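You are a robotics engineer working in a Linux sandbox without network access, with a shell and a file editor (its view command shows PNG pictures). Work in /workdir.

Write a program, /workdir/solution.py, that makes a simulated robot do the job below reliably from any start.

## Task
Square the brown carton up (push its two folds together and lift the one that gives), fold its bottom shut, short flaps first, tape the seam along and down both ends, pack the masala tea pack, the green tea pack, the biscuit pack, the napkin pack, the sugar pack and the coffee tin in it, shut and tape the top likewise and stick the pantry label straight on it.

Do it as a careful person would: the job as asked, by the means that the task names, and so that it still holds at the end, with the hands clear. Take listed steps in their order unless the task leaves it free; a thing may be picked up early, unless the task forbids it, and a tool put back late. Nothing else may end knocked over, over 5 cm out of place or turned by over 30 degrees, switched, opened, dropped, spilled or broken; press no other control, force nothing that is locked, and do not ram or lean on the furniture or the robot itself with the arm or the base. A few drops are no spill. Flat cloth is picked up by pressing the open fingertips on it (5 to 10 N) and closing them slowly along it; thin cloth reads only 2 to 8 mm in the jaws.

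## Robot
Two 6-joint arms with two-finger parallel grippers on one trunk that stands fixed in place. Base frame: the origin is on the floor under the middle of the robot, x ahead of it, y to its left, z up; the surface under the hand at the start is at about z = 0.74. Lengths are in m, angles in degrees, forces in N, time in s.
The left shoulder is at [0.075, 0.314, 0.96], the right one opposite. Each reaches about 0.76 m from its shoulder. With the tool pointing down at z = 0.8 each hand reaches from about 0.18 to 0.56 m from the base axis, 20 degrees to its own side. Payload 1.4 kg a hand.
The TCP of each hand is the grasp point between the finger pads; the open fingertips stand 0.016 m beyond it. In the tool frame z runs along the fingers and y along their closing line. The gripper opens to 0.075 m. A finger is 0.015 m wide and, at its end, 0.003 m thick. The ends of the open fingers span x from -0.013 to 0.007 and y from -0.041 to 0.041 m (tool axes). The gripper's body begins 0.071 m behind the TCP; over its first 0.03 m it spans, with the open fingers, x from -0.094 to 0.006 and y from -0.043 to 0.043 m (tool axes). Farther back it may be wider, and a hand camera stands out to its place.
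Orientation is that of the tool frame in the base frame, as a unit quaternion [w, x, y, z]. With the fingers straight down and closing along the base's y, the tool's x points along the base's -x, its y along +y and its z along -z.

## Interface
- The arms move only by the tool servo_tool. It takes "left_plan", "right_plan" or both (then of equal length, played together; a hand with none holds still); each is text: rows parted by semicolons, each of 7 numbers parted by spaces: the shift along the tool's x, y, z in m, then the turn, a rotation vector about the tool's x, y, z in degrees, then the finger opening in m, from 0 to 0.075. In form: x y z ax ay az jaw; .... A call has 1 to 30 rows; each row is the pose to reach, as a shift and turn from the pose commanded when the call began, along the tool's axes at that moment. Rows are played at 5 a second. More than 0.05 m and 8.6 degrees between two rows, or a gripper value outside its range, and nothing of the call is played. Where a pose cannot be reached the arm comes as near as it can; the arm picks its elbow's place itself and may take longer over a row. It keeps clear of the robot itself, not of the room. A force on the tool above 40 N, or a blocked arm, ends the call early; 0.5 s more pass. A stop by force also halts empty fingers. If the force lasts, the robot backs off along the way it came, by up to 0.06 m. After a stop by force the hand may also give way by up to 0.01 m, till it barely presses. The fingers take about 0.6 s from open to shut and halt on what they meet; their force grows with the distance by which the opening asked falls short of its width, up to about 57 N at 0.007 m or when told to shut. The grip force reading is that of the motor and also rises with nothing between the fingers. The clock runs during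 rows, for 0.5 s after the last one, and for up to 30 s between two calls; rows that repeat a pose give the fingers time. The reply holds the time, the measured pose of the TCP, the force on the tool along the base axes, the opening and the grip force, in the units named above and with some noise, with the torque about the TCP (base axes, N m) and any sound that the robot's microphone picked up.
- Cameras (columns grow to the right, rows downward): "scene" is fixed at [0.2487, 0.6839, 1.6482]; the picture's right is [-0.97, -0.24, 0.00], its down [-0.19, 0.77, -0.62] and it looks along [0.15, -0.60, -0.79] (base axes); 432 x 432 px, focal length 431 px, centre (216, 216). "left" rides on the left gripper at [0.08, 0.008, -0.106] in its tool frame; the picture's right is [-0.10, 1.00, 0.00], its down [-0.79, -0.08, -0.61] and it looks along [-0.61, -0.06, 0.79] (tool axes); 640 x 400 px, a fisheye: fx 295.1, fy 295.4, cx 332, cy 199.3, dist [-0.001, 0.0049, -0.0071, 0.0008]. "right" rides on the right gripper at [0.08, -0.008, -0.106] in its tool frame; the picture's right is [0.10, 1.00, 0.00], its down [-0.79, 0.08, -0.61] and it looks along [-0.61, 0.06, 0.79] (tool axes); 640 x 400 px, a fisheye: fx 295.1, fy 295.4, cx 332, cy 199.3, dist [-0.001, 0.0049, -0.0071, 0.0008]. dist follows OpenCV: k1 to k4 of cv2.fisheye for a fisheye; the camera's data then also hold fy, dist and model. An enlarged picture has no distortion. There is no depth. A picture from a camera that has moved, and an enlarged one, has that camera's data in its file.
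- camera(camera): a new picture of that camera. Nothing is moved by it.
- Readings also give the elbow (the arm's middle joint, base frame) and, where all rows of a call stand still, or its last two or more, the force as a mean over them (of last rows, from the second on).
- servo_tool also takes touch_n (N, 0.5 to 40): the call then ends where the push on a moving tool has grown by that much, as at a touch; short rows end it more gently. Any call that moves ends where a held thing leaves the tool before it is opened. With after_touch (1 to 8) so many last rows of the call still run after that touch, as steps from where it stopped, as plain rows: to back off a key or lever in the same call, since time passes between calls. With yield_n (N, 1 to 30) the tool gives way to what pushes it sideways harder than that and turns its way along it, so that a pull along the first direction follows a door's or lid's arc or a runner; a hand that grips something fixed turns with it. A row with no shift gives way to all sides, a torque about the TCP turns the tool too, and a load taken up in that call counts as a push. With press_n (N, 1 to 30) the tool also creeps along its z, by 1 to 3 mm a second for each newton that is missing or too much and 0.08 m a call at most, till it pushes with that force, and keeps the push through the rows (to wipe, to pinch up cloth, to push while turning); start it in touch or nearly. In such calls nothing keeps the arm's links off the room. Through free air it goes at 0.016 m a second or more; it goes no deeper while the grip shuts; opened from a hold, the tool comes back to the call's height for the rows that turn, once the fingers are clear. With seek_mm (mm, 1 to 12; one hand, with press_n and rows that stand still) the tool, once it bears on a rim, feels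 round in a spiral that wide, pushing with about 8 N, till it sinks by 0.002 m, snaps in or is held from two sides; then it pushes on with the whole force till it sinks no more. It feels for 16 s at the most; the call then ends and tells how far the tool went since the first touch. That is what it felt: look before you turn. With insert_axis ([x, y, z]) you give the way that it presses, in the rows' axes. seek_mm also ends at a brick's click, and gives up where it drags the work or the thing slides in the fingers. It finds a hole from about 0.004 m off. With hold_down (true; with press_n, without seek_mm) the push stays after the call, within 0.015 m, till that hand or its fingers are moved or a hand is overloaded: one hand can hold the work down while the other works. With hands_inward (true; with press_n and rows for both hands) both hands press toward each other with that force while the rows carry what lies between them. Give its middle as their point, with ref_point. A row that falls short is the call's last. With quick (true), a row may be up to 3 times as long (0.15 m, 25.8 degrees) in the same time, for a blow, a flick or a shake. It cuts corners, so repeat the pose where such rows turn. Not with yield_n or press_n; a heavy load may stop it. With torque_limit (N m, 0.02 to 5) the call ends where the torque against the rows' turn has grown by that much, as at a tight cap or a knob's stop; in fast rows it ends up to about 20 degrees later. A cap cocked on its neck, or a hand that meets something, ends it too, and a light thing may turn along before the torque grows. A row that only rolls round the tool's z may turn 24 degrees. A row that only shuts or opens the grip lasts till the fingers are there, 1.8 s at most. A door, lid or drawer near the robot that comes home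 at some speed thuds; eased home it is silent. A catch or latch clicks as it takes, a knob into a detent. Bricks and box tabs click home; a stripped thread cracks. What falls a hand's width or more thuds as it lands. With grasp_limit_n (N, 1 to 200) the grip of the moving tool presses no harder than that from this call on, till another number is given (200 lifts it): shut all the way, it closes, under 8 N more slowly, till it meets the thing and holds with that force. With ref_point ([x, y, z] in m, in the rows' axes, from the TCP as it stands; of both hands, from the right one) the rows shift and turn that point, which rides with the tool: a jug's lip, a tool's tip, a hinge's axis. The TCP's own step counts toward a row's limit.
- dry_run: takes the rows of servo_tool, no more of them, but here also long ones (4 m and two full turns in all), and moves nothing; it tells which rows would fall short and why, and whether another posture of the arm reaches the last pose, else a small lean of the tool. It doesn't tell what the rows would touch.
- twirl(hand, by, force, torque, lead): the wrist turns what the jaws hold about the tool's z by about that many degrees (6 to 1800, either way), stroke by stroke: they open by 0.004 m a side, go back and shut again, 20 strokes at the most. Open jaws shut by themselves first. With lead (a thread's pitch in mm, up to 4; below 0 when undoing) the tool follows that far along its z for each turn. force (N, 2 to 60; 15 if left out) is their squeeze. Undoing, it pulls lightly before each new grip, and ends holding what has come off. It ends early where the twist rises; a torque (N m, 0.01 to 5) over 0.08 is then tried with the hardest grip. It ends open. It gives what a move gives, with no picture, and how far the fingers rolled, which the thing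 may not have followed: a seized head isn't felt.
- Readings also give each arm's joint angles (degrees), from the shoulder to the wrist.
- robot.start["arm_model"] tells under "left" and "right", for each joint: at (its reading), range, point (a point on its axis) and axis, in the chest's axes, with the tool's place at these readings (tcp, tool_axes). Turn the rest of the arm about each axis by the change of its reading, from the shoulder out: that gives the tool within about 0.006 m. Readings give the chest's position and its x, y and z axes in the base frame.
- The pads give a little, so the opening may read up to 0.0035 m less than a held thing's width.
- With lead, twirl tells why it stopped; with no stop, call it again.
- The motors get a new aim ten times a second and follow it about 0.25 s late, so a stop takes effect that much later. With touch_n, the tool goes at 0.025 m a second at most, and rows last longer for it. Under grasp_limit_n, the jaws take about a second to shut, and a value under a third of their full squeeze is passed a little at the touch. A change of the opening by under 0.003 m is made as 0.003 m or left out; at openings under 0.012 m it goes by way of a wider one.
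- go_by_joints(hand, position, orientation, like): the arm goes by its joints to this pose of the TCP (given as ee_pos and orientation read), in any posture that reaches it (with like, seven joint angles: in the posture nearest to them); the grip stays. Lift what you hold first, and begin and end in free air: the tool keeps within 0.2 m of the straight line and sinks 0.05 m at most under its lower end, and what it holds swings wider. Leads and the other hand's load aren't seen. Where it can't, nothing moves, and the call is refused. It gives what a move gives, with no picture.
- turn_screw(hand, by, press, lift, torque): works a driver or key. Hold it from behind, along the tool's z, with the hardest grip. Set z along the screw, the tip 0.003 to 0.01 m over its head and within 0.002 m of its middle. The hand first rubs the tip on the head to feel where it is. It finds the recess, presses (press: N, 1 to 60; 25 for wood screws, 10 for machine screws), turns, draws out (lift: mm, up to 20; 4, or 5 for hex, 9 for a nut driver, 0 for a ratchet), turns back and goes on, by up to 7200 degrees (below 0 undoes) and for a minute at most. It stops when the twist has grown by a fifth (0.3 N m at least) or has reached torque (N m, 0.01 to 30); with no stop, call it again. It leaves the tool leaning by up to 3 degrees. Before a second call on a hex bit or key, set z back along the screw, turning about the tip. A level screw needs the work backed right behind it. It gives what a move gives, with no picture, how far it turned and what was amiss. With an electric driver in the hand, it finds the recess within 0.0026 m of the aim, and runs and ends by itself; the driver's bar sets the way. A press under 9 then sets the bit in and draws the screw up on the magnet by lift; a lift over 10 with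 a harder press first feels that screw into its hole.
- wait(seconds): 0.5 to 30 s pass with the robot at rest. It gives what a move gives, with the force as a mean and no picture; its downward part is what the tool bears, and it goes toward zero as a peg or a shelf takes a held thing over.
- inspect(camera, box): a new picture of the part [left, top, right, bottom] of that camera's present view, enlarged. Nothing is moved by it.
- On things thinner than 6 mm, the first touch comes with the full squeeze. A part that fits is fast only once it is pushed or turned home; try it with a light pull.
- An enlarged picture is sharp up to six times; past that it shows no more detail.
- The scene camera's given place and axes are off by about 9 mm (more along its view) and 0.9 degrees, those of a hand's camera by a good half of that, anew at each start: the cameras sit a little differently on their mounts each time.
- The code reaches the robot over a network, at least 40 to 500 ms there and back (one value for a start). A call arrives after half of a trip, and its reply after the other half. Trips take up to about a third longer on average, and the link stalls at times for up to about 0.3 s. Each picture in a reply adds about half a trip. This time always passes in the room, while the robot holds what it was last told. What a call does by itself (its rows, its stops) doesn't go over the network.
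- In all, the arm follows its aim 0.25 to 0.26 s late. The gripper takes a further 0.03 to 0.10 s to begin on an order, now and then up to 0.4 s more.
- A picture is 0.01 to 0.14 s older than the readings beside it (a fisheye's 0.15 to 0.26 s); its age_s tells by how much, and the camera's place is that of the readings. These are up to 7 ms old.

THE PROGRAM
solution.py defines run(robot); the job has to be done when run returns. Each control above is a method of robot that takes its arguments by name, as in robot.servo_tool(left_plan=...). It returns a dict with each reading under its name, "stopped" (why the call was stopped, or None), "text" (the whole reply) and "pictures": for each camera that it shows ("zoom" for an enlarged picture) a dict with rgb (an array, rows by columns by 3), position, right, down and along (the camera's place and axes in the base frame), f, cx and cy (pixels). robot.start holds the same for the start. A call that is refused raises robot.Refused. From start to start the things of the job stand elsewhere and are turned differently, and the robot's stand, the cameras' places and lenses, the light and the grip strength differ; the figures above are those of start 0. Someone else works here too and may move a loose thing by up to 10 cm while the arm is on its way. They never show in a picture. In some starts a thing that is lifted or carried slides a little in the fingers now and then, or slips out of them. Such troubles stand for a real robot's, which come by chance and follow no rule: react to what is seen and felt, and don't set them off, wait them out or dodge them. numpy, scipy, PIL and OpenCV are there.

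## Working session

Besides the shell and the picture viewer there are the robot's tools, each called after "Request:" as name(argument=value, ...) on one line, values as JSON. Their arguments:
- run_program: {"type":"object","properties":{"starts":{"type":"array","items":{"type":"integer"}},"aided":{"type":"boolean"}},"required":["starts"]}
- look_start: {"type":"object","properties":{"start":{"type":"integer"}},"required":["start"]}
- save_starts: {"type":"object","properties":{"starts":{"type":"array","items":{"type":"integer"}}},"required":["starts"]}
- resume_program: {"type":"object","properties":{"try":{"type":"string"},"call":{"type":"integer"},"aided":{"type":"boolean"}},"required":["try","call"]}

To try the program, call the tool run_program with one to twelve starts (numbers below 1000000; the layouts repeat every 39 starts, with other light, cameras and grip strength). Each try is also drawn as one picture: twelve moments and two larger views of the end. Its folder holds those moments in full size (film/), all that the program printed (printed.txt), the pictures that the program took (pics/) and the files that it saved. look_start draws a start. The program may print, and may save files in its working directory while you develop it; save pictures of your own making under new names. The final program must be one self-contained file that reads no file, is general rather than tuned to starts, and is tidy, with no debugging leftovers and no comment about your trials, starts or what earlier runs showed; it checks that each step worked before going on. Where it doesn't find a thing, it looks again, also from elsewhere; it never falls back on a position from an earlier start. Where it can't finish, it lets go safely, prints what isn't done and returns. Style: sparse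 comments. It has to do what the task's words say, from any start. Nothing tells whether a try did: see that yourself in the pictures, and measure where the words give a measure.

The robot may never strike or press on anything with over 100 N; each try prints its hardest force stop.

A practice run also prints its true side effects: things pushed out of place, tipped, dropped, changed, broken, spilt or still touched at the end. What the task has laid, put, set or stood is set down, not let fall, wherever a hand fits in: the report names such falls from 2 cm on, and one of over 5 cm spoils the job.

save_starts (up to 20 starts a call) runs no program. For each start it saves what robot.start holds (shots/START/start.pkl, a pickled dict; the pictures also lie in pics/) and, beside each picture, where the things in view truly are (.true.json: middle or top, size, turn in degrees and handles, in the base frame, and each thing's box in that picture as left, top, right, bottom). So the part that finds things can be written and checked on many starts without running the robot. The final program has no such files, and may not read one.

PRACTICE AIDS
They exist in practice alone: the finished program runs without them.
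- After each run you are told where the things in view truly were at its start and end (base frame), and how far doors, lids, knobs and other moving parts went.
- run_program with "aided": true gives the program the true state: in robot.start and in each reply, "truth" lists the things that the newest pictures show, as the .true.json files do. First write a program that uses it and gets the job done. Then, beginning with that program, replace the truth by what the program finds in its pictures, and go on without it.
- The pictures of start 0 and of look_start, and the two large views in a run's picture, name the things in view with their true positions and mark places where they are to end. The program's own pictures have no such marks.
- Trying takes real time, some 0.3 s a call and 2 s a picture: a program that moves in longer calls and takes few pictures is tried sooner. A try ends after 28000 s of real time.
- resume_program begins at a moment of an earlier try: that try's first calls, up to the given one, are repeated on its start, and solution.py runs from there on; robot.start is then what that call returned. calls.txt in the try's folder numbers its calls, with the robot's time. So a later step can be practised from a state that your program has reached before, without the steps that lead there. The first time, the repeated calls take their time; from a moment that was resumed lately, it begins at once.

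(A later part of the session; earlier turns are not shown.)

```bash
cd /workdir && cat src/f_scene.py src/j_flaps.py
```

```text
def find_placard(points):
    """A box round the leaning board at the back, from the points seen on it."""
    points = points[(points[:, 2] > 0.79) & (points[:, 2] < 1.02) & (points[:, 0] > 0.5) & (points[:, 0] < 1.0) & (np.abs(points[:, 1] - 0.05) < 0.42)]
    if len(points) < 20:
        return []
    terms = np.c_[np.ones(len(points)), points[:, 1:] - (0, TABLE)]
    plane = least_squares(lambda c: (terms @ c - points[:, 0]) / 0.003, (np.median(points[:, 0]) - 0.06, 0, 0.4), loss='cauchy').x
    on = points[np.abs(terms @ plane - points[:, 0]) < 0.008]
    y = np.percentile(on[:, 1], (2, 98)).mean()
    foot = Pose([plane[0] + plane[1] * y, y, TABLE], frame(vec(plane[2], 0, 1), y=vec(plane[1], 1, 0)))
    return [box_of(foot, block((0, -0.225, 0), (0.1, 0.225, 0.3)))]


class Scene:
    """Where the things on the table are."""

    def __init__(self, rig, views, points):
        sight = Sight(rig, views)
        self.fixed, self.goods, self.carton = find_placard(points), {}, None
        self.sheet, self.gun, self.gun_home, self.label, self.sight = None, None, None, None, sight
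        self.sheet = self.sure('carton', find_sheet(sight))
        self.gun = self.sure('tape gun', find_gun(sight, self.boxes()))
        self.label = self.sure('label', find_label(sight))
        self.fixed.append(box_of(self.label, FEEDER))
        for name in GOODS:
            self.goods[name] = self.sure(name, find_good(sight, name, self.boxes()))
        corners = np.vstack([pose @ (CORNERS * half) for pose, half in self.boxes()[len(self.fixed):]])
        self.low, self.high = corners[:, :2].min(0), corners[:, :2].max(0)
        bare = sight.plan(TABLE, lambda p: p.table)[30:90].mean(0) > 0.5
        self.high[1] = max(y for y, ok in zip(TABLETOP[0, :, 1], bare) if y < self.high[1] + (0.16 if ok else 0.0))
        self.low[0] = max(self.low[0], 0.19)

    @staticmethod
    def sure(name, found):
        if found[1] < 0.5:
            raise Failed(f'the {name} was not found')
        return found[0]

    def boxes(self, *but):
        boxes = list(self.fixed) + [(pose, GOODS[name][1] / 2) for name, pose in self.goods.items() if name not in but]
        if self.sheet is not None and 'carton' not in but:
            boxes.append(box_of(self.sheet, SHEET[0]))
        if self.carton is not None and 'carton' not in but:
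            boxes += self.carton.boxes()
        if self.gun is not None and 'gun' not in but:
            boxes += [box_of(self.gun, part) for part in GUN + [GUN_HEAD]]
        if self.label is not None and 'label' not in but:
            boxes.append(box_of(self.label, LABEL))
        return boxes

    def on_sheet(self, point, margin=0.0):
        return self.sheet is not None and gap(np.r_[point[:2], TABLE, 0][None], [(box_of(self.sheet, SHEET[0])[0], vec(0.1355, 0.2115, 1))]) < -margin

    def inland(self, points):
        """How far points lie within the part of the table that is known to bear things."""
        return np.minimum(points[..., :2] - self.low, self.high - points[..., :2]).min(-1)


def heading(arm, point):
    return math.degrees(math.atan2(point[1] - arm.base[1], point[0] - arm.base[0]))


def rest(rig, scene, *hands):
    for hand in hands or HANDS:
        if np.linalg.norm(rig.cmd[hand].p - sided(hand, *SURVEY[-1]).p) > 0.01:
            rig.travel(hand, sided(hand, *SURVEY[-1]), scene.boxes(), jaw=OPEN if rig.load[hand] is None else None)


def meet(rig, scene, goals, jaw=0.0):
    """Both hands go to their poses, the first after the second has made way."""
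    first, second = goals
    arm = rig.arm[first]
    if gap_between(arm.balls(arm.solve(goals[first])[0], rig.shape(first, OPEN)), rig.balls[second]) < 0.03:
        rest(rig, scene, second)
    for hand, goal in goals.items():
        rig.travel(hand, goal, scene.boxes(), jaw=jaw)


def vantage(rig, hand, points, boxes, normal=None):
    """A free pose from which the hand's camera has these points in view, and faces their normal if one is given."""
    arm, mount, lens, s = rig.arm[hand], rig.mount[hand], rig.lens[hand], 1 if hand == 'left' else -1
    here, options = arm.solve(rig.cmd[hand])[0], []
    for swerve, tilt, roll, far in itertools.product((0, -15, 15, -30, -45), (25, 40, 55, 70), range(-60, 61, 30), (0.3, 0.36, 0.42, 0.48)):
        aim = leaned(heading(arm, points.mean(0)) + s * swerve, tilt, s * roll)
        pose = Pose(points.mean(0) - far * aim[:, 2] - aim @ rot(Y, 22) @ mount.p, aim @ rot(Y, 22))
        q, reach = arm.solve(pose)
        if reach > 8:
            seen = lens.sample(lens.pose @ (pose @ mount).inv() @ points[None], lens.free.astype(np.float32)).mean()
            seen += 0 if normal is None else min(-aim[:, 2] @ normal, 0.7)
            options.append((seen - 0.5 * far - abs(swerve) / 300 - np.abs(q - here).max() / 1500, q, pose))
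    options.sort(key=lambda o: -o[0])
    return next((pose for _, q, pose in options if rig.room(hand, q, boxes, rig.shape(hand, OPEN)) > 0.03), sided(hand, *SURVEY[1]))


def overview(rig, scene, parts, hands=HANDS):
    """Each hand takes a picture of these shapes from its own side."""
    points = np.vstack(parts)
    for hand in hands:
        rig.travel(hand, vantage(rig, hand, points, scene.boxes()), scene.boxes(), jaw=OPEN)
    return Sight(rig, [rig.look(hand) for hand in hands])


def see_carton(rig, scene, *others, **free):
    """Finds the carton about where it should be, or else in one of these other states."""
    for wider in (False, True):
        scene.sight = look_round(rig, scene) if wider else overview(rig, scene, scene.carton.outline())
        carton, quality = max((find_carton(scene.sight, guess, **free) for guess in (scene.carton, *others)), key=lambda f: f[1])
        if quality > 0.7:
            scene.carton = carton
            return carton
    raise Failed('the carton does not stand as it should')


def see_sheet(rig, scene):
    pose, quality = find_sheet(overview(rig, scene, [scene.sheet @ SHEET[0]]), scene.sheet)
    if quality < 0.7:
        pose, quality = find_sheet(look_round(rig, scene))
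    if quality < 0.7:
        raise Failed('the flat carton was lost')
    scene.sheet = pose
    return pose


def look_round(rig, scene, postures=(1, 2, 4, 6), hands=HANDS):
    """New pictures of the whole table."""
    views = []
    rest(rig, scene)
    for hand in hands:
        for pose in (sided(hand, *SURVEY[k]) for k in postures):
            if rig.clearance(hand, pose, scene.boxes(), OPEN) > 0.02:
                rig.travel(hand, pose, scene.boxes(), jaw=OPEN)
                views.append(rig.look(hand))
    return Sight(rig, views)


def reaching(rig, hand, point, tilts=(0, 10, 20, 30, 40, 50), roll=0):
    """The most upright pose with the TCP at this point that is well within reach."""
    poses = [Pose(point, leaned(heading(rig.arm[hand], point), tilt, roll)) for tilt in tilts]
    return next((p for p in poses if rig.arm[hand].margin(p, p.shifted(0.06 * Z)) > 8), None)


def feel_table(rig, scene):
    """Each hand touches the bare table at three places far apart."""
    touches, views, boxes = [], [], scene.boxes()
    for hand in HANDS:
        spots = [reaching(rig, hand, p + (TABLE + 0.016) * Z, (0, 10, 20)) for p in TABLETOP[::4, ::4][outside(boxes, 0.032)[::4, ::4]]
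                 if scene.inland(p) > 0.015 and p[0] > 0.24]
        spots = [p for p in spots if p and rig.room(hand, rig.arm[hand].solve(p.shifted(0.03 * Z))[0], boxes, hand_shape(0.0)) > 0.022][::2]
        if len(spots) < 3:
            continue
        for spot in max(itertools.combinations(spots[::1 + len(spots) // 40], 3), key=lambda c: abs(cross(c[1].p - c[0].p, c[2].p - c[0].p)[2])):
            rig.travel(hand, spot.shifted(0.05 * Z), boxes, jaw=0.0)
            views.append(rig.look(hand))
            rig.move(**{hand: spot.shifted(0.016 * Z)}, speed=0.08)
            if rig.touch(hand, -Z, 0.045):
                touches.append((hand, rig.reading(hand)))
            rig.move(**{hand: spot.shifted(0.06 * Z)})
        rest(rig, scene, hand)
    return touches, views


def take_stock(rig):
    """Checks the arms against what they see and feel, and finds the things."""
    for last in (False, True):
        views = survey(rig)
        points = calibrate(rig, views)
        rig.grey = {h: table_colour([v for v in views if v.hand == h]) for h in HANDS}
        rig.lens = {v.hand: v for v in views}
        try:
            touches, more = feel_table(rig, Scene(rig, views, points))
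            return Scene(rig, views, calibrate(rig, views + more, touches))
        except Failed:
            if last:
                raise


CREASED, SHUT, OVER_GOODS, DOUBLED = 48, 94, 122, 145


def ramp_of(R, out):
    """Slope of the shut fingers' underside, from the tip inward, and the point on it that meets a flap's edge."""
    p = FINGERS @ R.T
    depth = p @ (cosd(30) * Z + sind(30) * out)
    tip, back = p[depth[:6].argmin()], p[18 + depth[18:24].argmin()]
    inward, up = (tip - back) @ out, back[2] - tip[2]
    if math.hypot(inward, up) < 0.027:
        return 90.0, None
    return math.degrees(math.atan2(up, inward)) % 360, tip + (back - tip) * 0.02 / math.hypot(inward, up)


def on_flap(hinge, out, R, a):
    """The hand's pose and its point of touch with the flap folded by a: first on its edge, then on its face."""
    up, face = cosd(a) * Z - sind(a) * out, sind(a) * Z + cosd(a) * out
    slope, point = ramp_of(R, out)
    if a < 90 - slope:
        touch = hinge + FLAP * up
        return Pose(touch - point, R), touch
    touch = hinge + 0.062 * up + CARD / 2 * face
    return against(touch, face, R), touch


def plan_crease(rig, scene, hand, side, others):
    """The place on the hinge and the hand's axes for pressing a flap over by its edge."""
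    middle, out, half = scene.carton.hinge(side)
    along, boxes, arm = cross(Z, out), scene.boxes('carton') + scene.carton.boxes(but=side), rig.arm[hand]
    options = []
    for R in LEANS:
        slope = ramp_of(R, out)[0]
        if 25 < slope < 58 and arm.margin(on_flap(middle + 0.03 * Z, out, R, 0)[0]) > 6:
            give = arm.give(on_flap(middle, out, R, 0)[0], cosd(slope) * Z + sind(slope) * out)
            for shift in (0, -0.03, 0.03):
                hinge = middle + shift * along
                score = min(ease(rig, hand, on_flap(hinge, out, R, a)[0], boxes, others) for a in (0, CREASED))
                options.append((score - abs(slope - 42) / 2 - 100 * abs(shift) - 15000 * half * give, hinge, R))
    if not options:
        raise Failed(f'the {side} flap is out of reach')
    return max(options, key=lambda o: o[0])


def plan_stop(rig, scene, hand, side, aim, others):
    """A pose in which the hand backs this wall, as nearly opposite the aim as may be."""
    middle, out, half = scene.carton.hinge(side)
    along, boxes = cross(Z, out), scene.boxes()
    wanted = (aim - middle) @ along
    options = []
    for shift in np.clip(wanted + vec(0, -0.03, 0.03, -0.06, 0.06), 0.025 - half, half - 0.025):
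        point = middle + shift * along - 0.022 * Z + CARD / 2 * out
        for R in LEANS[LEANS[:, :, 2] @ out < 0.1][::2]:
            pose = against(point, out, R)
            options.append((ease(rig, hand, pose, boxes, others) - 150 * abs(shift - wanted) - 3 * R[2, 2], pose, point))
    return max(options, key=lambda o: o[0])


def crease_flap(rig, scene, side, hand, backed=True):
    """One hand breaks the flap's crease by pressing on its edge, while the other may back the opposite wall."""
    other, carton = HANDS[hand == 'left'], scene.carton
    score, hinge, R = plan_crease(rig, scene, hand, side, [] if backed else [rig.balls[other]])
    _, out, half = carton.hinge(side)
    slope = ramp_of(R, out)[0]

    def at(a, moment=0.0, lift=0.0):
        pose, touch = on_flap(hinge + lift * Z, out, R, a)
        lean = slope - np.interp(a, (15, CREASED), (3, 15))
        force = 2 * half * moment / (FLAP * sind(lean + a)) * (cosd(lean) * Z + sind(lean) * out)
        return rig.arm[hand].braced(pose, [(touch, force)]), force @ out

    def backing(push=0.0, away=0.0):
        return {other: rig.arm[other].braced(stop.shifted(-away * out), [(point, -max(push - 2.0, 0) * out)])} if backed else {}

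    print('fold', side, round(score), Pose(hinge, R), round(slope))
    if backed:
        pusher = [rig.arm[hand].balls(rig.arm[hand].solve(at(a)[0])[0], hand_shape(0.0)) for a in (0, CREASED)]
        s2, stop, point = plan_stop(rig, scene, other, SIDES[SIDES.index(side) ^ 1], hinge, pusher); print('stop', round(s2), stop)
        meet(rig, scene, backing(away=0.02) | {hand: at(0, lift=0.03)[0]})
    else:
        rig.travel(hand, at(0, lift=0.03)[0], scene.boxes(), jaw=0.0)
    rig.move(**{hand: at(0)[0]}, **backing(), speed=0.06)
    for a, moment in ((0, 1.0), (12, 2.8), (30, 2.8), (CREASED, 2.2), (CREASED, 3.2), (CREASED, 4.2), (CREASED, 5.2)):
        pose, push = at(a, moment)
        rig.move(**{hand: pose}, **backing(push), speed=0.06)
        behind = (rig.pose(hand).p - at(CREASED)[0].p) @ (cosd(slope) * Z + sind(slope) * out)
        if a == CREASED or not backed: rp(rig,f'{side} {moment} {behind:.3f}')
        if rig.ended or (a == CREASED or not backed) and behind < 0.006:
            break
    rig.move(**{hand: at(30)[0]}, **backing(), speed=0.08)
    rig.move(**{hand: at(10, lift=0.035)[0]}, **backing(away=0.02), speed=0.08)
    carton.flaps[side] = CREASED / 2


def leaning(carton, hand, tilt, lean):
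    """Fingers closing across the carton, the hand tilted to its own side and leaning toward the robot."""
    s = 1 if hand == 'left' else -1
    return carton.pose.R @ rot(Y, -lean) @ rot(X, -s * tilt) @ frame(-Z, x=s * Y)


def pressing(rig, carton, hand, side, a, moment=0.0, lift=0.0, shift=0.0, lean=12):
    """The command with which a hand holds a flap at this angle against this moment for each metre of its crease."""
    middle, out, half = carton.hinge(side)
    short = side in ('left', 'right')
    middle = middle + carton.pose.R @ vec(shift, 0 if short else 0.045 if hand == 'left' else -0.045, 0)
    up, face = cosd(a) * Z - sind(a) * out, sind(a) * Z + cosd(a) * out
    touch = middle + 0.064 * up + CARD / 2 * face + lift * Z
    pose = against(touch, face, leaning(carton, hand, 30 if short else 42, lean))
    return rig.arm[hand].braced(pose, [(touch, 2 * half * moment / 0.064 * face)])


def press_flaps(rig, scene, jobs):
    """The hands press creased flaps down, each (side, angle), and keep them there till the folds have set."""
    carton, moment = scene.carton, dict.fromkeys(jobs, 1.7)

    def both(*steps, speed=0.06):
        rig.move(**{h: [pressing(rig, carton, h, side, min(a, end - back), *more) for a, back, *more in steps]
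                    for h, (side, end) in jobs.items()}, speed=speed)

    def behind(hand, a):
        side = jobs[hand][0]
        return (rig.pose(hand).p - pressing(rig, carton, hand, side, a).p) @ (sind(a) * Z + cosd(a) * carton.hinge(side)[1])

    first = max(min(carton.flaps[side] for side, _ in jobs.values()) - 24, 0)
    meet(rig, scene, {h: pressing(rig, carton, h, side, first, 0, 0.01) for h, (side, _) in jobs.items()})
    both((max(first, 25), 0, 0.3), (max(first, 42), 0, 1.2))
    for a in (54, 66, 78):
        for _ in range(4 * (a > first)):
            rig.move(**{h: pressing(rig, carton, h, side, a, moment[h]) for h, (side, _) in jobs.items()}, speed=0.06); rp(rig,f'press {a} {[(round(moment[h],1),round(1000*behind(h,a))) for h in jobs]}')
            slow = [h for h in jobs if behind(h, a) > 0.006 and moment[h] < 3.5]
            moment.update({h: moment[h] + 0.5 for h in slow})
            if not slow:
                break
    both((90, 0, 1.8), (115, 0, 1.6), (160, 0, 1.6))
    rig.wait(25)
    rp(rig,f'held {jobs} lag {[round(1000*behind(h,j[1])) for h,j in jobs.items()]}')
    both((160, 25), (160, 50), (45, 0, 0, 0.01), (30, 0, 0, 0.04), speed=0.08); rp(rig,'rest')
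    carton.flaps.update({side: 0.6 * end for side, end in jobs.values()})


def fold_pair(rig, scene, jobs):
    """Creases two opposite flaps and presses them till they keep half of their fold or more."""
    sides = [side for side, _ in jobs.values()]
    for more in (0, 3, 6):
        if scene.carton.shut or min(scene.carton.flaps['left'], scene.carton.flaps['right']) > 80:
            bring(rig, scene, scene.bench, near=0.03, askew=8)
        for hand in sorted(jobs, key=lambda hand: jobs[hand][0] != 'far'):
            for _ in range(3):
                if scene.carton.flaps[jobs[hand][0]] < 16:
                    crease_flap(rig, scene, jobs[hand][0], hand)
                    see_carton(rig, scene, flaps=sides)
            if scene.carton.flaps[jobs[hand][0]] < 16:
                raise Failed(f'the {jobs[hand][0]} flap could not be creased')
        press_flaps(rig, scene, {hand: (side, end + more) for hand, (side, end) in jobs.items()})
        scene.carton.skew = 0.0
        see_carton(rig, scene, flaps=sides)
        if all(scene.carton.flaps[side] > 0.72 * end - 22.5 for side, end in jobs.values()):
            return
    raise Failed('the flaps do not stay folded')


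def trap_right_flap(rig, scene):
    """The goods keep the right flap from being folded far enough to stay flat, so a hand holds it till the far flap leans over it."""
    def pin(a, moment=0.0, lift=0.0):
        return pressing(rig, scene.carton, 'right', 'right', a, moment, lift, -0.03, 0)

    for _ in range(3):
        bring(rig, scene, scene.bench, near=0.03, askew=8)
        meet(rig, scene, {'right': pin(60, 0, 0.01), 'left': sided('left', *SURVEY[-1])})
        rig.move(right=[pin(80, 0.3), pin(102, 1.0)], speed=0.06); rp(rig,'pinned')
        crease_flap(rig, scene, 'far', 'left', backed=False)
        rig.move(right=[pin(80), pin(60, 0, 0.01)], speed=0.06); rp(rig,'unpinned')
        scene.carton.flaps['right'] = 85
        if see_carton(rig, scene, flaps=('near', 'far')).flaps['far'] > 16:
            return
    raise Failed('the right flap does not stay under the far one')


def fold_bottom_short(rig, scene):
    fold_pair(rig, scene, {'left': ('left', DOUBLED), 'right': ('right', DOUBLED)})


def fold_top_short(rig, scene):
    fold_pair(rig, scene, {'left': ('left', DOUBLED), 'right': ('right', OVER_GOODS)})
    trap_right_flap(rig, scene)


def fold_long(rig, scene):
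    fold_pair(rig, scene, {'left': ('near', SHUT), 'right': ('far', SHUT)})
```

```bash
cd /workdir && cat src/d_vision.py && cat tools/lib.py
```

```text
# Colours are (log red/green, log blue/green) against the table's grey: two ends of a range and its width.
TINTS = {'grey': ((0.03, -0.04), (-0.04, 0.06), 0.07), 'card': ((0.2, -0.27), (0.32, -0.47), 0.08),
         'red': ((0.35, -0.14), (1.3, -0.12), 0.17), 'green': ((-0.2, -0.25), (-0.7, -0.55), 0.11),
         'orange': ((0.42, -0.58), (0.58, -1.2), 0.09), 'yellow': ((0.18, -0.62), (0.26, -1.4), 0.08),
         'blue': ((-0.16, 0.22), (-0.6, 0.55), 0.1)}
CORNERS = np.array(list(itertools.product((-1, 1), repeat=3)), float)
TABLETOP = np.stack(np.meshgrid(np.arange(0.14, 0.92, 0.005), np.arange(-0.76, 0.56, 0.005), [0.0], indexing='ij'), -1)[:, :, 0]


def table_colour(views):
    """The median colour of the bare table in these pictures."""
    points = TABLETOP[24:100:2, 50:230:2] + TABLE * Z
    colours = np.vstack([v.sample(points)[v.sample(points, v.free.astype(np.uint8)) > 0] for v in views]).astype(float)
    return np.median(colours[np.ptp(colours, axis=1) < 0.3 * colours.max(1)], axis=0)


class Patch(View):
    """Part of a hand's picture, sorted by colour: round a point without distortion, or on given points."""

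    def __init__(self, view, grey, centre=None, radius=None, size=128, points=None):
        if points is None:
            d = centre - view.pose.p
            R, spread = frame(d, x=view.pose.R[:, 0]), min(radius / math.sqrt(max(d @ d - radius ** 2, 1e-6)), 2.0)
            super().__init__(dict(rgb=view.rgb, position=view.pose.p, along=R[:, 2], right=R[:, 0], f=size / 2 / spread, cx=size / 2, cy=size / 2))
            points = view.pose.p + self.rays(np.stack(np.indices((size, size))[::-1], -1))
        self.rgb = view.sample(points, cv2.GaussianBlur(view.rgb, (0, 0), 0.6))
        self.free = view.sample(points, view.free.astype(np.float32)) > 0.99
        logs = np.log((self.rgb + 6.0) / (grey + 6.0))
        self.tint = logs[..., ::2] - logs[..., 1:2]
        self.light = logs[..., 1]
        self.dark = np.clip((-0.75 - logs.max(2)) / 0.2 + 0.5, 0, 1)
        plain = self.free & (self.like('grey') > 0.5) & (self.dark < 0.5)
        self.light = self.light - (np.clip(np.median(self.light[plain]), -0.3, 0.2) if plain.sum() > 200 else 0)
        self.white = np.clip((self.light - 0.13) / 0.14, 0, 1) * (np.linalg.norm(self.tint, axis=2) < 0.3)
        self.cream = self.white * np.clip((self.tint[..., 0] - self.tint[..., 1] - 0.035) / 0.03, 0, 1) * np.clip((0.42 - self.light) / 0.1, 0, 1)
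        self.table = self.like('grey') * (1 - self.white) * np.clip((self.light + 0.6) / 0.3, 0, 1)

    def like(self, *names):
        """For each pixel, from 0 to 1, whether it has one of these colours."""
        total = 0
        for name in names:
            a, b, width = map(np.array, TINTS[name])
            t = np.clip((self.tint - a) @ (b - a) / ((b - a) @ (b - a)), 0, 1)
            total = np.maximum(total, np.clip(1.5 - np.linalg.norm(self.tint - a - t[..., None] * (b - a), axis=2) / width, 0, 1))
        return total

    def cover(self, parts):
        mask = np.zeros(self.free.shape, np.uint8)
        for part in parts:
            cv2.fillConvexPoly(mask, cv2.convexHull(np.clip(self.project(part) * 16, -1e5, 1e5).astype(np.int32)), 1, shift=4)
        return mask


def climb(score, x, step, finest=0.05):
    """Pattern search for the highest score."""
    x, step, best, size = np.array(x, float), np.array(step, float), score(x), 1.0
    random = np.random.default_rng(0)
    while size > finest:
        before = best
        for d in np.vstack([np.eye(len(x)), random.normal(size=(len(x), len(x))) * 0.6]) * step * size:
            for sign in (1, -1):
                moved = False
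                while (s := score(x + sign * d)) > best:
                    x, best, moved = x + sign * d, s, True
                if moved:
                    break
        size *= 0.5 if best <= before + 1e-4 * abs(before) else 0.9
    return x, best


class Fit:
    """Moves a shape of convex parts till it covers the most evidence (+1 for the thing, -1 against it, 0 unknown).
    With a doubt, only the first part minds evidence against it that is stronger than that."""

    def __init__(self, patches, evidence, shape, starts, step, prior=None, doubt=None):
        maps = [(evidence(p) * p.free).astype(np.float32) for p in patches]
        area = sum(p.cover(shape(starts[0])).sum() for p in patches) + 1.0
        layers = [(p, m, None) for p, m in zip(patches, maps)]
        if doubt:
            layers = [layer for p, m, _ in layers for layer in ((p, np.maximum(m, -doubt), None), (p, np.minimum(m + doubt, 0), 1))]

        def score(x):
            parts = shape(x)
            return sum(np.vdot(p.cover(parts[:n]), m) for p, m, n in layers) / area - (prior(x) if prior else 0)

        def mean(pairs):
            return sum(np.vdot(c, m) for c, m in pairs) / (sum(np.vdot(c, np.abs(m)) for c, m in pairs) + 30)

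        starts = sorted(starts, key=score, reverse=True)[:3]
        rough = max((climb(score, x, step, 0.4) for x in starts), key=lambda r: r[1])[0]
        self.x = climb(score, rough, np.array(step) / 2, 0.07)[0]
        parts = shape(self.x)
        rings = [cv2.dilate(c, np.ones((9, 9), np.uint8)) - cv2.dilate(c, np.ones((3, 3), np.uint8)) for c in (p.cover(parts) for p in patches)]
        self.inside = mean([(p.cover(parts[:n]), m) for p, m, n in layers])
        self.quality = (self.inside - mean(list(zip(rings, maps)))) / 2


def flat(x, z):
    return Pose([x[0], x[1], z], rot(Z, x[2]))


def yaw_of(pose):
    return math.degrees(math.atan2(pose.R[1, 0], pose.R[0, 0]))


def box_of(pose, part):
    return pose @ Pose((part.max(0) + part.min(0)) / 2), np.ptp(part, axis=0) / 2


def drum(radius, low, high, centre=(0, 0)):
    return np.array([(centre[0] + radius * cosd(a), centre[1] + radius * sind(a), z) for a in range(0, 360, 20) for z in (low, high)])


def block(low, high):
    return (vec(*low) + high) / 2 + CORNERS * (vec(*high) - low) / 2


class Sight:
    """A set of pictures in which things are looked for."""

    def __init__(self, rig, views):
        self.views, self.grey = views, rig.grey
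        self.levels = {}

    def blank(self, parts):
        """Leaves out of the pictures what these convex shapes hide."""
        for view, part in itertools.product(self.views, parts):
            hull = cv2.convexHull(view.project(np.linspace(part[:, None], part[None], 5).reshape(-1, 3)).astype(np.int32))
            view.free = cv2.fillConvexPoly(view.free.astype(np.uint8), hull, 0) > 0

    def worth(self, view, points):
        d = view.pose.p - points
        far = np.linalg.norm(d, axis=-1)
        return view.sample(points, view.free.astype(np.float32)) * np.clip(d[..., 2] / far, 0.05, 1) / np.maximum(far, 0.25)

    def patches(self, centre, radius, size=128, most=4):
        points = centre + 0.5 * radius * CORNERS[None] * (1, 1, 0.3)
        worth = [(w > 0).mean() ** 2 * w.mean() for w in (self.worth(v, points) for v in self.views)]
        chosen = [self.views[k] for k in np.argsort(worth)[::-1][:most] if worth[k] >= 0.2 * max(worth)]
        return [Patch(v, self.grey[v.hand], centre, radius, size) for v in chosen]

    def plan(self, z, measure):
        """A map of the table at this height with the mean, over the pictures, of what the measure gives."""
        if z not in self.levels:
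            points = TABLETOP + z * Z
            self.levels[z] = [(Patch(v, self.grey[v.hand], points=points), self.worth(v, points) ** 2) for v in self.views]
        return sum(measure(p) * w for p, w in self.levels[z]) / (sum(w for _, w in self.levels[z]) + 0.3)


def peaks(plan, width, count=3):
    plan = cv2.GaussianBlur(plan, (0, 0), width / 0.005)
    found = []
    for _ in range(count):
        at = TABLETOP.reshape(-1, 3)[plan.argmax()]
        if found and plan.max() < 0.3 * found[0][1]:
            break
        found.append((at[:2], plan.max()))
        plan = plan * (np.linalg.norm(TABLETOP - at, axis=2) > 3 * width)
    return [at for at, _ in found]


def outside(boxes, margin=0.0):
    """The cells of the table's map that lie under none of these boxes."""
    taken = np.zeros(TABLETOP.shape[:2], np.uint8)
    for pose, half in boxes:
        cells = (pose @ (CORNERS * (half + margin)) - TABLETOP[0, 0])[:, 1::-1] / 0.005
        cv2.fillConvexPoly(taken, cv2.convexHull(np.round(cells * 8).astype(np.int32)), 1, shift=3)
    return taken == 0


def search(sight, evidence, shape, places, yaws, z, radius, size=128, step=0.01, doubt=None):
    """The best fit of a shape that rests on the table, from any of these places and turns."""
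    fits = [Fit(sight.patches(vec(*at[:2], z), radius, size), evidence, lambda x: [flat(x, z) @ part for part in shape],
                [vec(*at[:2], yaw) for yaw in yaws], (step, step, 10), doubt=doubt) for at in places]
    best = max(fits, key=lambda f: f.quality)
    return flat(best.x, z), best.quality


TIN = 'coffee tin'
GOODS = {'masala tea pack': ('red', vec(0.085, 0.046, 0.040)), 'green tea pack': ('green', vec(0.085, 0.046, 0.040)),
         'biscuit pack': ('orange', vec(0.090, 0.040, 0.030)), TIN: ('yellow', vec(0.050, 0.050, 0.041)),
         'sugar pack': ('blue', vec(0.062, 0.042, 0.034)), 'napkin pack': ('blue', vec(0.088, 0.050, 0.026))}
GUN_HEIGHT, LABEL_HEIGHT = TABLE + 0.029, 0.815
GUN = [drum(0.053, -0.024, 0.024), block((-0.19, -0.039, -0.015), (-0.062, -0.015, 0.015))]
GUN_HEAD = block((0.04, -0.072, -0.027), (0.118, 0, 0.027))
SHEET_TOP = 0.011
SHEET = [block((-0.1355, -0.2965, 0), (0.1355, 0.1265, SHEET_TOP))]
LABEL, FEEDER = block((-0.057, -0.038, 0), (0.057, 0.038, 0)), block((-0.034, -0.059, -0.075), (0.086, 0.059, 0))


def find_good(sight, name, taken=(), near=None):
    """A good on the table or, if its last pose is given, near that and at that height."""
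    colour, size = GOODS[name]
    pale = name not in (TIN, 'biscuit pack')
    z = TABLE + size[2] / 2 if near is None else near.p[2]

    def evidence(p):
        own = np.maximum(p.like(colour), pale * (p.white - p.cream))
        return cv2.morphologyEx(own - p.table - p.cream - p.like('card') * (0.3 if colour == 'red' else 1), cv2.MORPH_CLOSE, np.ones((5, 5)))

    body = drum(size[0] / 2, -size[2] / 2, size[2] / 2) if name == TIN else CORNERS * size / 2
    shape = [body[1::2], body]
    if near is not None:
        pose, quality = search(sight, evidence, shape, [near.p], yaw_of(near) + vec(-30, -15, 0, 15, 30), z, 0.08, 128, 0.006, 0.1)
        if quality > 0.78:
            return pose, quality
    plan = sight.plan(round(z, 2) + 0.01, lambda p: p.like(colour)) * outside(taken, 0.008)
    if name == 'napkin pack':
        plan = sight.plan(round(z, 2) + 0.01, lambda p: p.white - p.cream) * np.minimum(cv2.GaussianBlur(plan, (0, 0), 4), 0.05) * outside(taken, 0.015)
    plan = plan * (1 if near is None else np.linalg.norm(TABLETOP[..., :2] - near.p[:2], axis=2) < 0.15)
    return search(sight, evidence, shape, peaks(plan, 0.015), range(0, 180, 20), z, 0.085, 96, 0.008, 0.1)


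def gun_colours(p):
    return p.like('red', 'orange') - p.table - p.like('card')


def find_gun(sight, taken=(), near=None):
    if near is not None:
        return search(sight, gun_colours, GUN, [near.p], yaw_of(near) + vec(-20, -10, 0, 10, 20), GUN_HEIGHT, 0.2, 256, 0.008)
    ring = cv2.GaussianBlur(sight.plan(TABLE + 0.05, lambda p: p.like('orange')), (0, 0), 7)
    plan = sight.plan(TABLE + 0.05, lambda p: p.like('red')) * ring * outside(taken) * (TABLETOP[..., 1] < -0.1)
    return search(sight, gun_colours, GUN, peaks(plan, 0.025, 2), range(0, 360, 10), GUN_HEIGHT, 0.22, 192)


def find_sheet(sight, near=None):
    centre = peaks(sight.plan(TABLE + 0.005, lambda p: p.like('card')), 0.08, 1)[0] if near is None else near @ (-0.085 * Y)
    yaws = range(-80, 91, 10) if near is None else yaw_of(near) + vec(-20, -10, 0, 10, 20)
    pose, quality = search(sight, lambda p: 2 * p.like('card') - 1 + p.dark, [SHEET[0] + 0.085 * Y], [centre], yaws, TABLE, 0.3, 256)
    return pose @ Pose(0.085 * Y), quality


def find_label(sight, near=None):
    if near is None:
        dark = cv2.GaussianBlur(sight.plan(LABEL_HEIGHT, lambda p: p.dark), (0, 0), 9)
        plan = sight.plan(LABEL_HEIGHT, lambda p: p.white) * dark * (TABLETOP[..., 0] > 0.4) * (TABLETOP[..., 1] < 0)
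    places = peaks(plan, 0.025, 2) if near is None else [near]
    return search(sight, lambda p: 2 * np.clip(p.light / 0.3 + 0.5, 0, 1) - 1, [LABEL], places, range(-80, 91, 10), LABEL_HEIGHT, 0.085, 128, 0.008)
import glob,json,sys,pickle,os
from PIL import Image
src=''.join(open(f).read() for f in sorted(glob.glob('/workdir/src/*.py')))+open('/workdir/exp/dev.py').read()+open('/workdir/exp/dev2.py').read()
exec(compile(src,'lib','exec'))
def load(png):
    d=json.load(open(png[:-4]+'.json')); d['rgb']=np.array(Image.open(png).convert('RGB')); return View(d)
def save(a,f='/tmp/m.png'): Image.fromarray(np.asarray(a,np.uint8)).save(f)
def lastrun(): return sorted(glob.glob('/workdir/runs/*'))[-1]
def truths(s):
    T={}
    for c in ['scene','right','left']:
        for t in json.load(open(f'/workdir/shots/{s}/pics/000_{c}.true.json'))['things']: T[t['name']]=t
    return T
def start(s): return pickle.load(open(f'/workdir/shots/{s}/start.pkl','rb'))
S0=start(0)
ARM={h:Arm(S0['arm_model'][h],np.array(S0['chest position'])) for h in HANDS}
ITEMS=['masala tea pack','green tea pack','biscuit pack','napkin pack','sugar pack','coffee tin']
def carton0(s):
    T=truths(s)
    if 'brown carton' in T: c=T['brown carton']; return Pose([*c['centre'][:2],TABLE],rot(Z,c['yaw']+90))
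    for n,off in (('left wall',(0,.04)),('back wall',(0,-.17))):
        t=T.get('brown carton '+n)
        if t:
            R=rot(Z,math.degrees(math.atan2(-t['axis'][1],-t['axis'][0]))); return Pose(vec(*t['centre'][:2],TABLE)-R@vec(*off,0),R)
def surveyed(run):
    """offline rig, calibrated views, seen points, truth"""
    S,pics,T=pickle.load(open(f'/workdir/runs/{run}/survey.pkl','rb'))
    class Rb: start=S
    g=_Rig(Rb); views=[]
    for h,p,jaw in pics[:14]:
        v=View(p); v.hand,v.jaw,v.read=h,jaw,v.pose@g.given[h].inv(); views.append(g.place(v))
    f=f'/workdir/runs/{run}/calib.pkl'
    if os.path.exists(f):
        z,m,pts=pickle.load(open(f,'rb'))
        for h in HANDS: g.arm[h].zero=z[h]; g.mount[h]=Pose(*m[h])
        for v in views: g.place(v)
    else:
        pts=calibrate(g,views); pickle.dump(({h:g.arm[h].zero for h in HANDS},{h:(g.mount[h].p,g.mount[h].R) for h in HANDS},pts),open(f,'wb'))
    return g,views,pts,T
def boxlines(im,v,P,half,col=(255,0,255),k=1):
    c=np.array(list(itertools.product((-1,1),repeat=3)))*half
    for i,j in itertools.combinations(range(8),2):
        if (c[i]!=c[j]).sum()==1: cv2.polylines(im,[np.round((v.project(P@np.linspace(c[i],c[j],8))+.5)*k*8-4).astype(np.int32)],False,col,1,cv2.LINE_AA,3)
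def grid(ims,cols):
    ims=list(ims)+[0*ims[0]]*(-len(ims)%cols); return np.vstack([np.hstack(ims[k:k+cols]) for k in range(0,len(ims),cols)])
import builtins; print=builtins.print
np.set_printoptions(suppress=True,linewidth=200,precision=3)
BaseRig=_Rig
def stocked(run):
    """offline rig, calibrated views, points, truth from either kind of survey"""
    f=f'/workdir/runs/{run}/stocked.pkl'
    if os.path.exists(f): return thaw(pickle.load(open(f,'rb')))
    if os.path.exists(f'/workdir/runs/{run}/stock.pkl'):
        g,views,touches,T=thaw(pickle.load(open(f'/workdir/runs/{run}/stock.pkl','rb'))); pts=calibrate(g,views,touches)
    else:
        g,views,pts,T=surveyed(run); g.grey={h:table_colour([v for v in views if v.hand==h]) for h in HANDS}
    pickle.dump(freeze((g,views,pts,T)),open(f,'wb')); return g,views,pts,T
def hand_view(g,png,hand='left',jaw=OPEN):
    v=load(png); v.hand,v.jaw,v.read=hand,jaw,v.pose@g.given[hand].inv(); return g.place(v)
def rig_at(run,tag):
    c,n,(g,S)=thaw(pickle.load(open(f'/workdir/runs/{run}/mark_{tag}.pkl','rb'))); return g,S
```

```bash
cd /workdir && cat exp/dev.py exp/dev2.py exp/full.py && cat tools/ed.py tools/log.sh
```

```text
# ---- dev
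import pickle,os,glob
_Rig=Rig
def truth(r):
    t = r.get('truth') or []
    if isinstance(t, dict): t = t.get('things', t)
    return {x['name']: x for x in t}
def gun_truth(T):
    t=T['red tape gun']; R=rot(Z,t['yaw'])
    return Pose(np.array(t['centre'])+R@vec(0.037,0.0095,0),R)
def gun_full(g,T):
    t=T['red tape gun']; c,h=np.array(t['centre']),np.array(t['handles'][0])
    gy=g.pose('right').R[:,1]
    d=c-h
    gy=gy*np.sign(gy@d) if abs(gy@d)>0.006 else gy
    e=unit(d); n=unit(gy-e*(e@gy)); a=math.atan2(0.0175,0.093)
    gx=e*math.cos(a)-n*math.sin(a); gy=e*math.sin(a)+n*math.cos(a)
    R=np.column_stack([gx,gy,np.cross(gx,gy)])
    return Pose(c+R@vec(0.037,0.0095,0),R)
def start_no(): return int(os.getcwd().split('start')[-1])
def theta(T):
    for n in ('left','right'):
        if f'brown carton {n} wall' in T: return T[f'brown carton {n} wall']['now']
    return 180-T['brown carton back wall']['now']
def wall_frames(th):
    t=0.00175; c,s=math.cos(math.radians(th)),math.sin(math.radians(th))
    e=vec(0,-c,s); n=vec(0,s,c); a=vec(0,-0.125,t); b=vec(0,0.125,t)
    return dict(front=(vec(0,0,0),Z,None), right=(a+0.085*e-t*n,n,a), left=(b+0.085*e+t*n,-n,b+0.17*e), back=(vec(0,0,t)+0.17*e+t*Z,-Z,a+0.17*e))
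def carton_pose(T):
    """(pose of the front wall's centre, theta) from whatever parts are seen"""
    def fit(th):
        W=wall_frames(th); A,B=[],[]
        for n,t in T.items():
            w=n.split()[2:]
            if not n.startswith('brown carton') or w==['inside']: continue
            if not w: A.append(0*Z); B.append(t['centre']); continue
            c,nn,pv=W[w[0]]
            if w[1]=='wall': A+=[c,pv]; B+=[t['centre'],t['pivot']]; continue
            d=X if w[1]=='top' else -X; a=math.radians(t['now']); p=c+0.0505*d
            A+=[p,p+0.0425*(math.cos(a)*d+math.sin(a)*nn)]; B+=[t['pivot'],t['centre']]
        A,B=np.array(A),np.array(B); R=Rotation.align_vectors(B-B.mean(0),A-A.mean(0))[0].as_matrix()
        P=Pose(B.mean(0)-R@A.mean(0),R); return P,np.abs(P@A-B).max()
    try: th=theta(T)
    except KeyError: th=min(np.arange(60,110,1.0),key=lambda a:fit(a)[1])
    return fit(th)[0],th
def carton_mid(T):
    P,th=carton_pose(T); W=wall_frames(th); return Pose(P@((W['left'][0]+W['right'][0])/2),P.R),th
def flaps(T):
    return ' '.join(''.join(w[0] for w in n.split()[2:4])+f"={t['now']:.0f}" for n,t in sorted(T.items()) if n.endswith('flap') and abs(t['now'])>1.5)
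def cstate(T):
    try: M,th=carton_mid(T)
    except Exception as e: return 'unseen'
    return f"M {np.round(M.p,3).tolist()} rv {np.round(np.degrees(rotvec(M.R))).astype(int).tolist()} th {th:.0f} {flaps(T)}"


# ---- dev layer 2: logging robot, state snapshots
import time
def freeze(v):
    if isinstance(v,dict): return {k:freeze(x) for k,x in v.items()}
    if isinstance(v,(list,tuple)): return type(v)(freeze(x) for x in v)
    if type(v).__name__ in globals() and isinstance(globals()[type(v).__name__],type) and hasattr(v,'__dict__'):
        return {'__c':type(v).__name__,**{k:freeze(x) for k,x in v.__dict__.items() if k not in('robot','rig') and not callable(x)}}
    return v
def thaw(v):
        d={k:thaw(x) for k,x in v.items() if k!='__c'}
        if '__c' not in v: return d
        o=object.__new__(globals()[v['__c']]); o.__dict__.update(d); return o
    if isinstance(v,(list,tuple)): return type(v)(thaw(x) for x in v)
    return v
class Spy:
    def __init__(s,robot): s.r=robot; s.start=robot.start; s.T=dict(truth(robot.start)); s.now=dict(s.T); s.n=0; s.t0=time.time()
    def __getattr__(s,k):
        f=getattr(s.r,k)
        if k=='Refused' or not callable(f): return f
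        def call(**a):
            r=f(**a); s.n+=1; s.now=truth(r); s.T.update(s.now); return r
        return call
def mark(g,tag,*state):
    """snapshot for resuming: resume at the printed call"""
    g.wait(0.5) if hasattr(g,'wait') else setattr(g,'last',g.robot.wait(seconds=0.5))
    pickle.dump((g.last['clock'],g.robot.n,freeze((g,)+state)),open(f'mark_{tag}.pkl','wb'))
    print(f'[{tag} call {g.robot.n} t={g.last["clock"]:.0f} real {time.time()-g.robot.t0:.0f}]')
def restore(robot,run,tag):
    c,n,st=pickle.load(open(f'/workdir/runs/{run}/mark_{tag}.pkl','rb')); st=thaw(st); g=st[0]
    g.__dict__.setdefault('weight',dict.fromkeys(HANDS)); g.heard=''
    old={h:g.reading(h) for h in HANDS}; g.robot=Spy(robot); g.robot.n=n; g.last=robot.start
    d=max(np.linalg.norm(g.reading(h).p-old[h].p) for h in HANDS)
    if d>0.002: print('RESUME MISMATCH',d)
    return st
def keepviews(g,tag,views):
    pickle.dump((freeze(views),dict(g.robot.T),g.grey,dict(g.robot.now)),open(f'views_{tag}.pkl','wb'))
def off(P,Q,per=360): return f"{np.round((P.p-Q.p)[:2]*1000).astype(int).tolist()} {wrap(yaw_of(P)-yaw_of(Q),per):.1f}"
def true_sheet(T):
    P=carton_pose({n:t for n,t in T.items()})[0]; return Pose([*P.p[:2],TABLE],rot(Z,yaw_of(P)))
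def scene_errors(S,T):
    t=T['pantry label']; o=['label '+off(S.label,Pose(t['centre'],rot(Z,t['yaw']+90)),180),'gun '+off(S.gun,gun_truth(T))]
    if S.sheet is not None: o.append('sheet '+off(S.sheet,true_sheet(T),180))
    o+=[n[:3]+' '+off(P,Pose(T[n]['centre'],rot(Z,T[n]['yaw'])),180 if 'tin' not in n else .01) for n,P in S.goods.items()]
    print(' | '.join(o))
Rig=_Rig
def rp(g,tag):
    print(' ',tag,*[f"{h[0]} F{np.round(g.force(h)).astype(int).tolist()} w{g.width(h)}" for h in HANDS if np.linalg.norm(g.force(h))>2.5 or g.jaw[h]==0],cstate(g.robot.now),(g.ended or '')[:50])
def true_good(g,n):
    t=g.robot.T[n]; return Pose(t['centre'],rot(Z,t['yaw']))
def traced(name,say):
    f=globals()[name]
    def w(*a,**k):
        r=f(*a,**k); s=say(r,*a,**k)
        if s: print(f't{a[0].last["clock"]:.0f} c{a[0].robot.n} {name}',s,(a[0].ended or '')[:60])
        return r
    globals()[name]=w
def carton_err(g,C):
    try: M,th=carton_mid(g.robot.now)
    except Exception: return 'unseen'
    y=M.R[:,1]; z=M.R[:,0]*np.sign(M.R[:,0]@C.pose.R[:,2]); y=y*np.sign(y@C.pose.R[:,1]); e=M.R@vec(0,-cosd(th),sind(th)); x=cross(y,z); e*=np.sign(e@x)
    return f"at {np.round(C.middle(),3).tolist()} yaw {C.yaw():.1f} err {np.round(1000*(C.middle()-M.p)).astype(int).tolist()} {wrap(C.yaw()-math.degrees(math.atan2(-y[0],y[1])),180):.1f} skew {C.skew:.1f}/{math.degrees(math.asin(e@y)):.1f} {[round(v) for v in C.flaps.values()]} {flaps(g.robot.now)}"
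LOOKS=[]
_find_carton=find_carton
def find_carton(sight,guess,**k):
    r=_find_carton(sight,guess,**k); LOOKS.append(r[1])
    pickle.dump(freeze((sight.views,sight.grey,guess,k,r,SPY[0].now)),open(f'carton_{SPY[0].n:04d}.pkl','wb')); return r
SPY=[]
_si=Spy.__init__
def _init(s,robot): _si(s,robot); SPY[:]=[s]
Spy.__init__=_init
per=lambda n: .01 if n==TIN else 180
traced('see_good',lambda r,g,S,n,h: f"{n[:3]} {r} err {off(S.goods[n],true_good(g,n),per(n))}")
traced('pick',lambda r,g,S,n,h,way: f"{n[:3]} {h} {way} {r is not None} w {g.width(h)} inhand {np.round(1000*(g.pose(h).inv()@true_good(g,n).p)).astype(int).tolist()} believed {r and np.round(1000*r.inv().p).astype(int).tolist()}")
traced('put',lambda r,g,S,n,h,grip,goal: f"{n[:3]} {r} {np.round(goal.p,3).tolist()} err {off(goal,true_good(g,n),per(n))}")
traced('drag',lambda r,g,S,n,h,R,goal: f"{n[:3]} {h} err {off(goal,true_good(g,n),per(n))}")
traced('see_sheet',lambda r,g,S: f"{np.round(r.p[:2],3).tolist()} {yaw_of(r):.0f} err {off(r,true_sheet(g.robot.now))}")
traced('see_carton',lambda r,g,S,*a,**k: f"q{max(LOOKS[-1-len(a):]):.2f} "+carton_err(g,r))
def _und(r,g,S): scene_errors(S,g.robot.T); return str(r)
traced('undisturbed',_und)
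def grip_truth(g):
    return gun_full(g,g.robot.T).inv()@g.pose('right')
def gs(g,S,tag,grip,file='log.txt'):
    s=''
    if 'red tape gun' in g.robot.now:
        G=gun_full(g,g.robot.now); P=G.inv()@g.pose('right')
        s=f"a{math.degrees(math.atan2(P.R[0,2],-P.R[2,2])):.0f} tcp{np.round(1000*P.p).astype(int).tolist()}"
        try:
            O=Pose(carton_mid(g.robot.T)[0].p+HIGH/2*Z,S.carton.pose.R); s+=f" true{np.round(1000*(O.inv()@(G@ROLLER))).astype(int).tolist()} C{np.round(1000*O.p).astype(int).tolist()}"
        except Exception: pass
    with open(file,'a') as f: builtins.print(' ',tag,s,'F',np.round(g.force('right')).astype(int).tolist(),' '.join(str(v) for k,v in g.last.items() if 'sound' in k or 'heard' in k),(g.ended or '')[:90],file=f)
traced('grasp_gun',lambda r,g,S,grip: f"{r} w {g.width('right')} gun {np.round(S.gun.p,3).tolist()} {yaw_of(S.gun):.0f} err {off(S.gun,gun_truth(g.robot.T))}")
import traceback,builtins
_play=Rig.play
def _logged(g,rows,**k):
    r=_play(g,rows,**k)
    with open('trace.txt','a') as f: builtins.print(g.robot.n,f"t{g.last['clock']:.0f}",'>'.join([s.name for s in traceback.extract_stack()[-6:-2] if s.name not in('w','<lambda>')][-2:]),*[f"{h[0]}{np.round(1000*g.pose(h).p).astype(int).tolist()}F{np.round(g.force(h)).astype(int).tolist()}w{1000*g.width(h):.0f}".replace(' ','') for h in rows],cstate(g.robot.now),file=f)
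    if r: print(f'STOP c{g.robot.n}',[f.name for f in traceback.extract_stack()[-5:-2]],r.replace('approached as far as the arm can','')[:170],[g.joints(h).round().astype(int).tolist() for h in rows])
    return r
Rig.play=_logged
def print(*a,**k):
    with open('log.txt','a') as f: builtins.print(*a,**k,file=f)
def resumed(robot):
    s=robot.start; best=None
    for f in sorted(glob.glob(f'/workdir/runs/*_start{start_no()}/marks.txt'),reverse=True):
        for line in open(f):
            tag,call,clock,*p=line.split()
            d=abs(float(clock)-s['clock'])*.002+np.abs(np.array(p,float)-(s['left_ee_pos']+s['right_ee_pos'])).max()
            if best is None or d<best[0]-2e-4: best=(d,f.split('/')[-2],tag)
    print('resume',best); return best[2],restore(robot,*best[1:])
_mark=mark
def mark(g,tag,*state):
    _mark(g,tag,*state)
    with open('marks.txt','a') as f: builtins.print(tag,g.robot.n,g.last['clock'],*g.last['left_ee_pos'],*g.last['right_ee_pos'],file=f)
_calibrate=calibrate
def calibrate(g,views,touches=()):
    if touches and SPY: pickle.dump(freeze((g,views,touches,g.robot.T)),open('stock.pkl','wb'))
    return _calibrate(g,views,touches)
def drive(robot,steps,stop=None):
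    """steps: list of (tag, function(rig, scene))"""
    tag='stock'
    try:
        if robot.start.get('clock'): tag,(g,S)=resumed(robot)
        else:
            g=Rig(Spy(robot)); S=take_stock(g); scene_errors(S,g.robot.T); mark(g,'stock',S)
        tags=['stock']+[t for t,_ in steps]
        for tag,f in steps[tags.index(tag):]:
            f(g,S); mark(g,tag,S)
            if tag==stop: break
        builtins.print('ok',tag)
    except Exception as e:
        print([(f.name,f.line[:60]) for f in traceback.extract_tb(e.__traceback__)[-3:]],repr(e)); builtins.print('FAILED',tag,repr(e)[:150])
def good_in(g,S,n):
    t=g.robot.now.get(n)
    if not t: return 'unseen'
    try: M=carton_mid(g.robot.T)[0]; p=S.carton.pose.R.T@(np.array(t['centre'])-M.p)
    except Exception: return 'nocarton'
    return f"in{np.round(1000*p[:2]).astype(int).tolist()} h{1000*(t['centre'][2]-GOODS[n][1][2]/2-TABLE-FLOOR):.0f} yaw{wrap(t['yaw']+90-S.carton.yaw(),180):.0f} tilt{t.get('tilt','')}"
traced('stow',lambda r,g,S,n,grip: f"{n[:3]} {r} "+' | '.join(f'{m[:3]} {good_in(g,S,m)}' for m in list(SLOTS)[:list(SLOTS).index(n)+1]))
def ls(g,tag,pic=None):
    t=g.robot.now.get('pantry label')
    print(' ',tag,t and (t['centre'],t['yaw'],t['tilt'],t['size'],t['foot_top_z'],'inhand',np.round(1000*(g.pose('right').inv()@t['centre'])).astype(int).tolist()),*[f"{h[0]} F{np.round(g.force(h)).astype(int).tolist()} w{g.width(h)}" for h in HANDS],[v for k,v in g.last.items() if 'sound' in k or 'heard' in k],(g.ended or '')[:60])
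    if pic is not None:
        v=View(g.robot.start['pictures']['scene']) if 'scene' in g.robot.start.get('pictures',{}) else View(g.robot.camera(camera='scene')['pictures']['scene'])
        c=v.project(pic[None])[0]; r=42; g.robot.inspect(camera='scene',box=[int(c[0]-r),int(c[1]-r),int(c[0]+r),int(c[1]+r)])
def snap(g,hand='left',r=70):
    g.look(hand); v=View(g.robot.camera(camera='scene')['pictures']['scene']); c=v.project((g.pose(hand).p+.08*Z)[None])[0]
    g.robot.inspect(camera='scene',box=[int(c[0]-r),int(c[1]-r),int(c[0]+r),int(c[1]+r)])
TAGS='room square stands bshort flaps strip1 half strip2 side upright packed tshort top strip3 half2 strip4 gun label end'.split()
STAGES=[(t,(lambda g,S,n=n,f=f: attempt(g,S,n,globals().get(f.__name__,f)))) for t,(n,f) in zip(TAGS,STEPS)]
STOP=None
def run(robot):
    drive(robot,STAGES,stop=STOP)
def sub(f,a,b):
    f='/workdir/'+f; s=open(f).read(); assert s.count(a)==1,(f,a,s.count(a)); open(f,'w').write(s.replace(a,b))
def between(f,a,b,new):
    f='/workdir/'+f; s=open(f).read(); i=s.index(a); j=s.index(b,i+1) if b else len(s); open(f,'w').write(s[:i]+new+s[j:])
#!/bin/bash
# log.sh [run] [pattern] : logs of the last (or given) run
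r=${1:-$(ls /workdir/runs | tail -1 | cut -c1-3)}
for d in /workdir/runs/${r}*; do echo "== $(basename $d)"; grep -E "${2:-.}" $d/log.txt | tail -${3:-60} | cut -c1-${4:-210}; done
```

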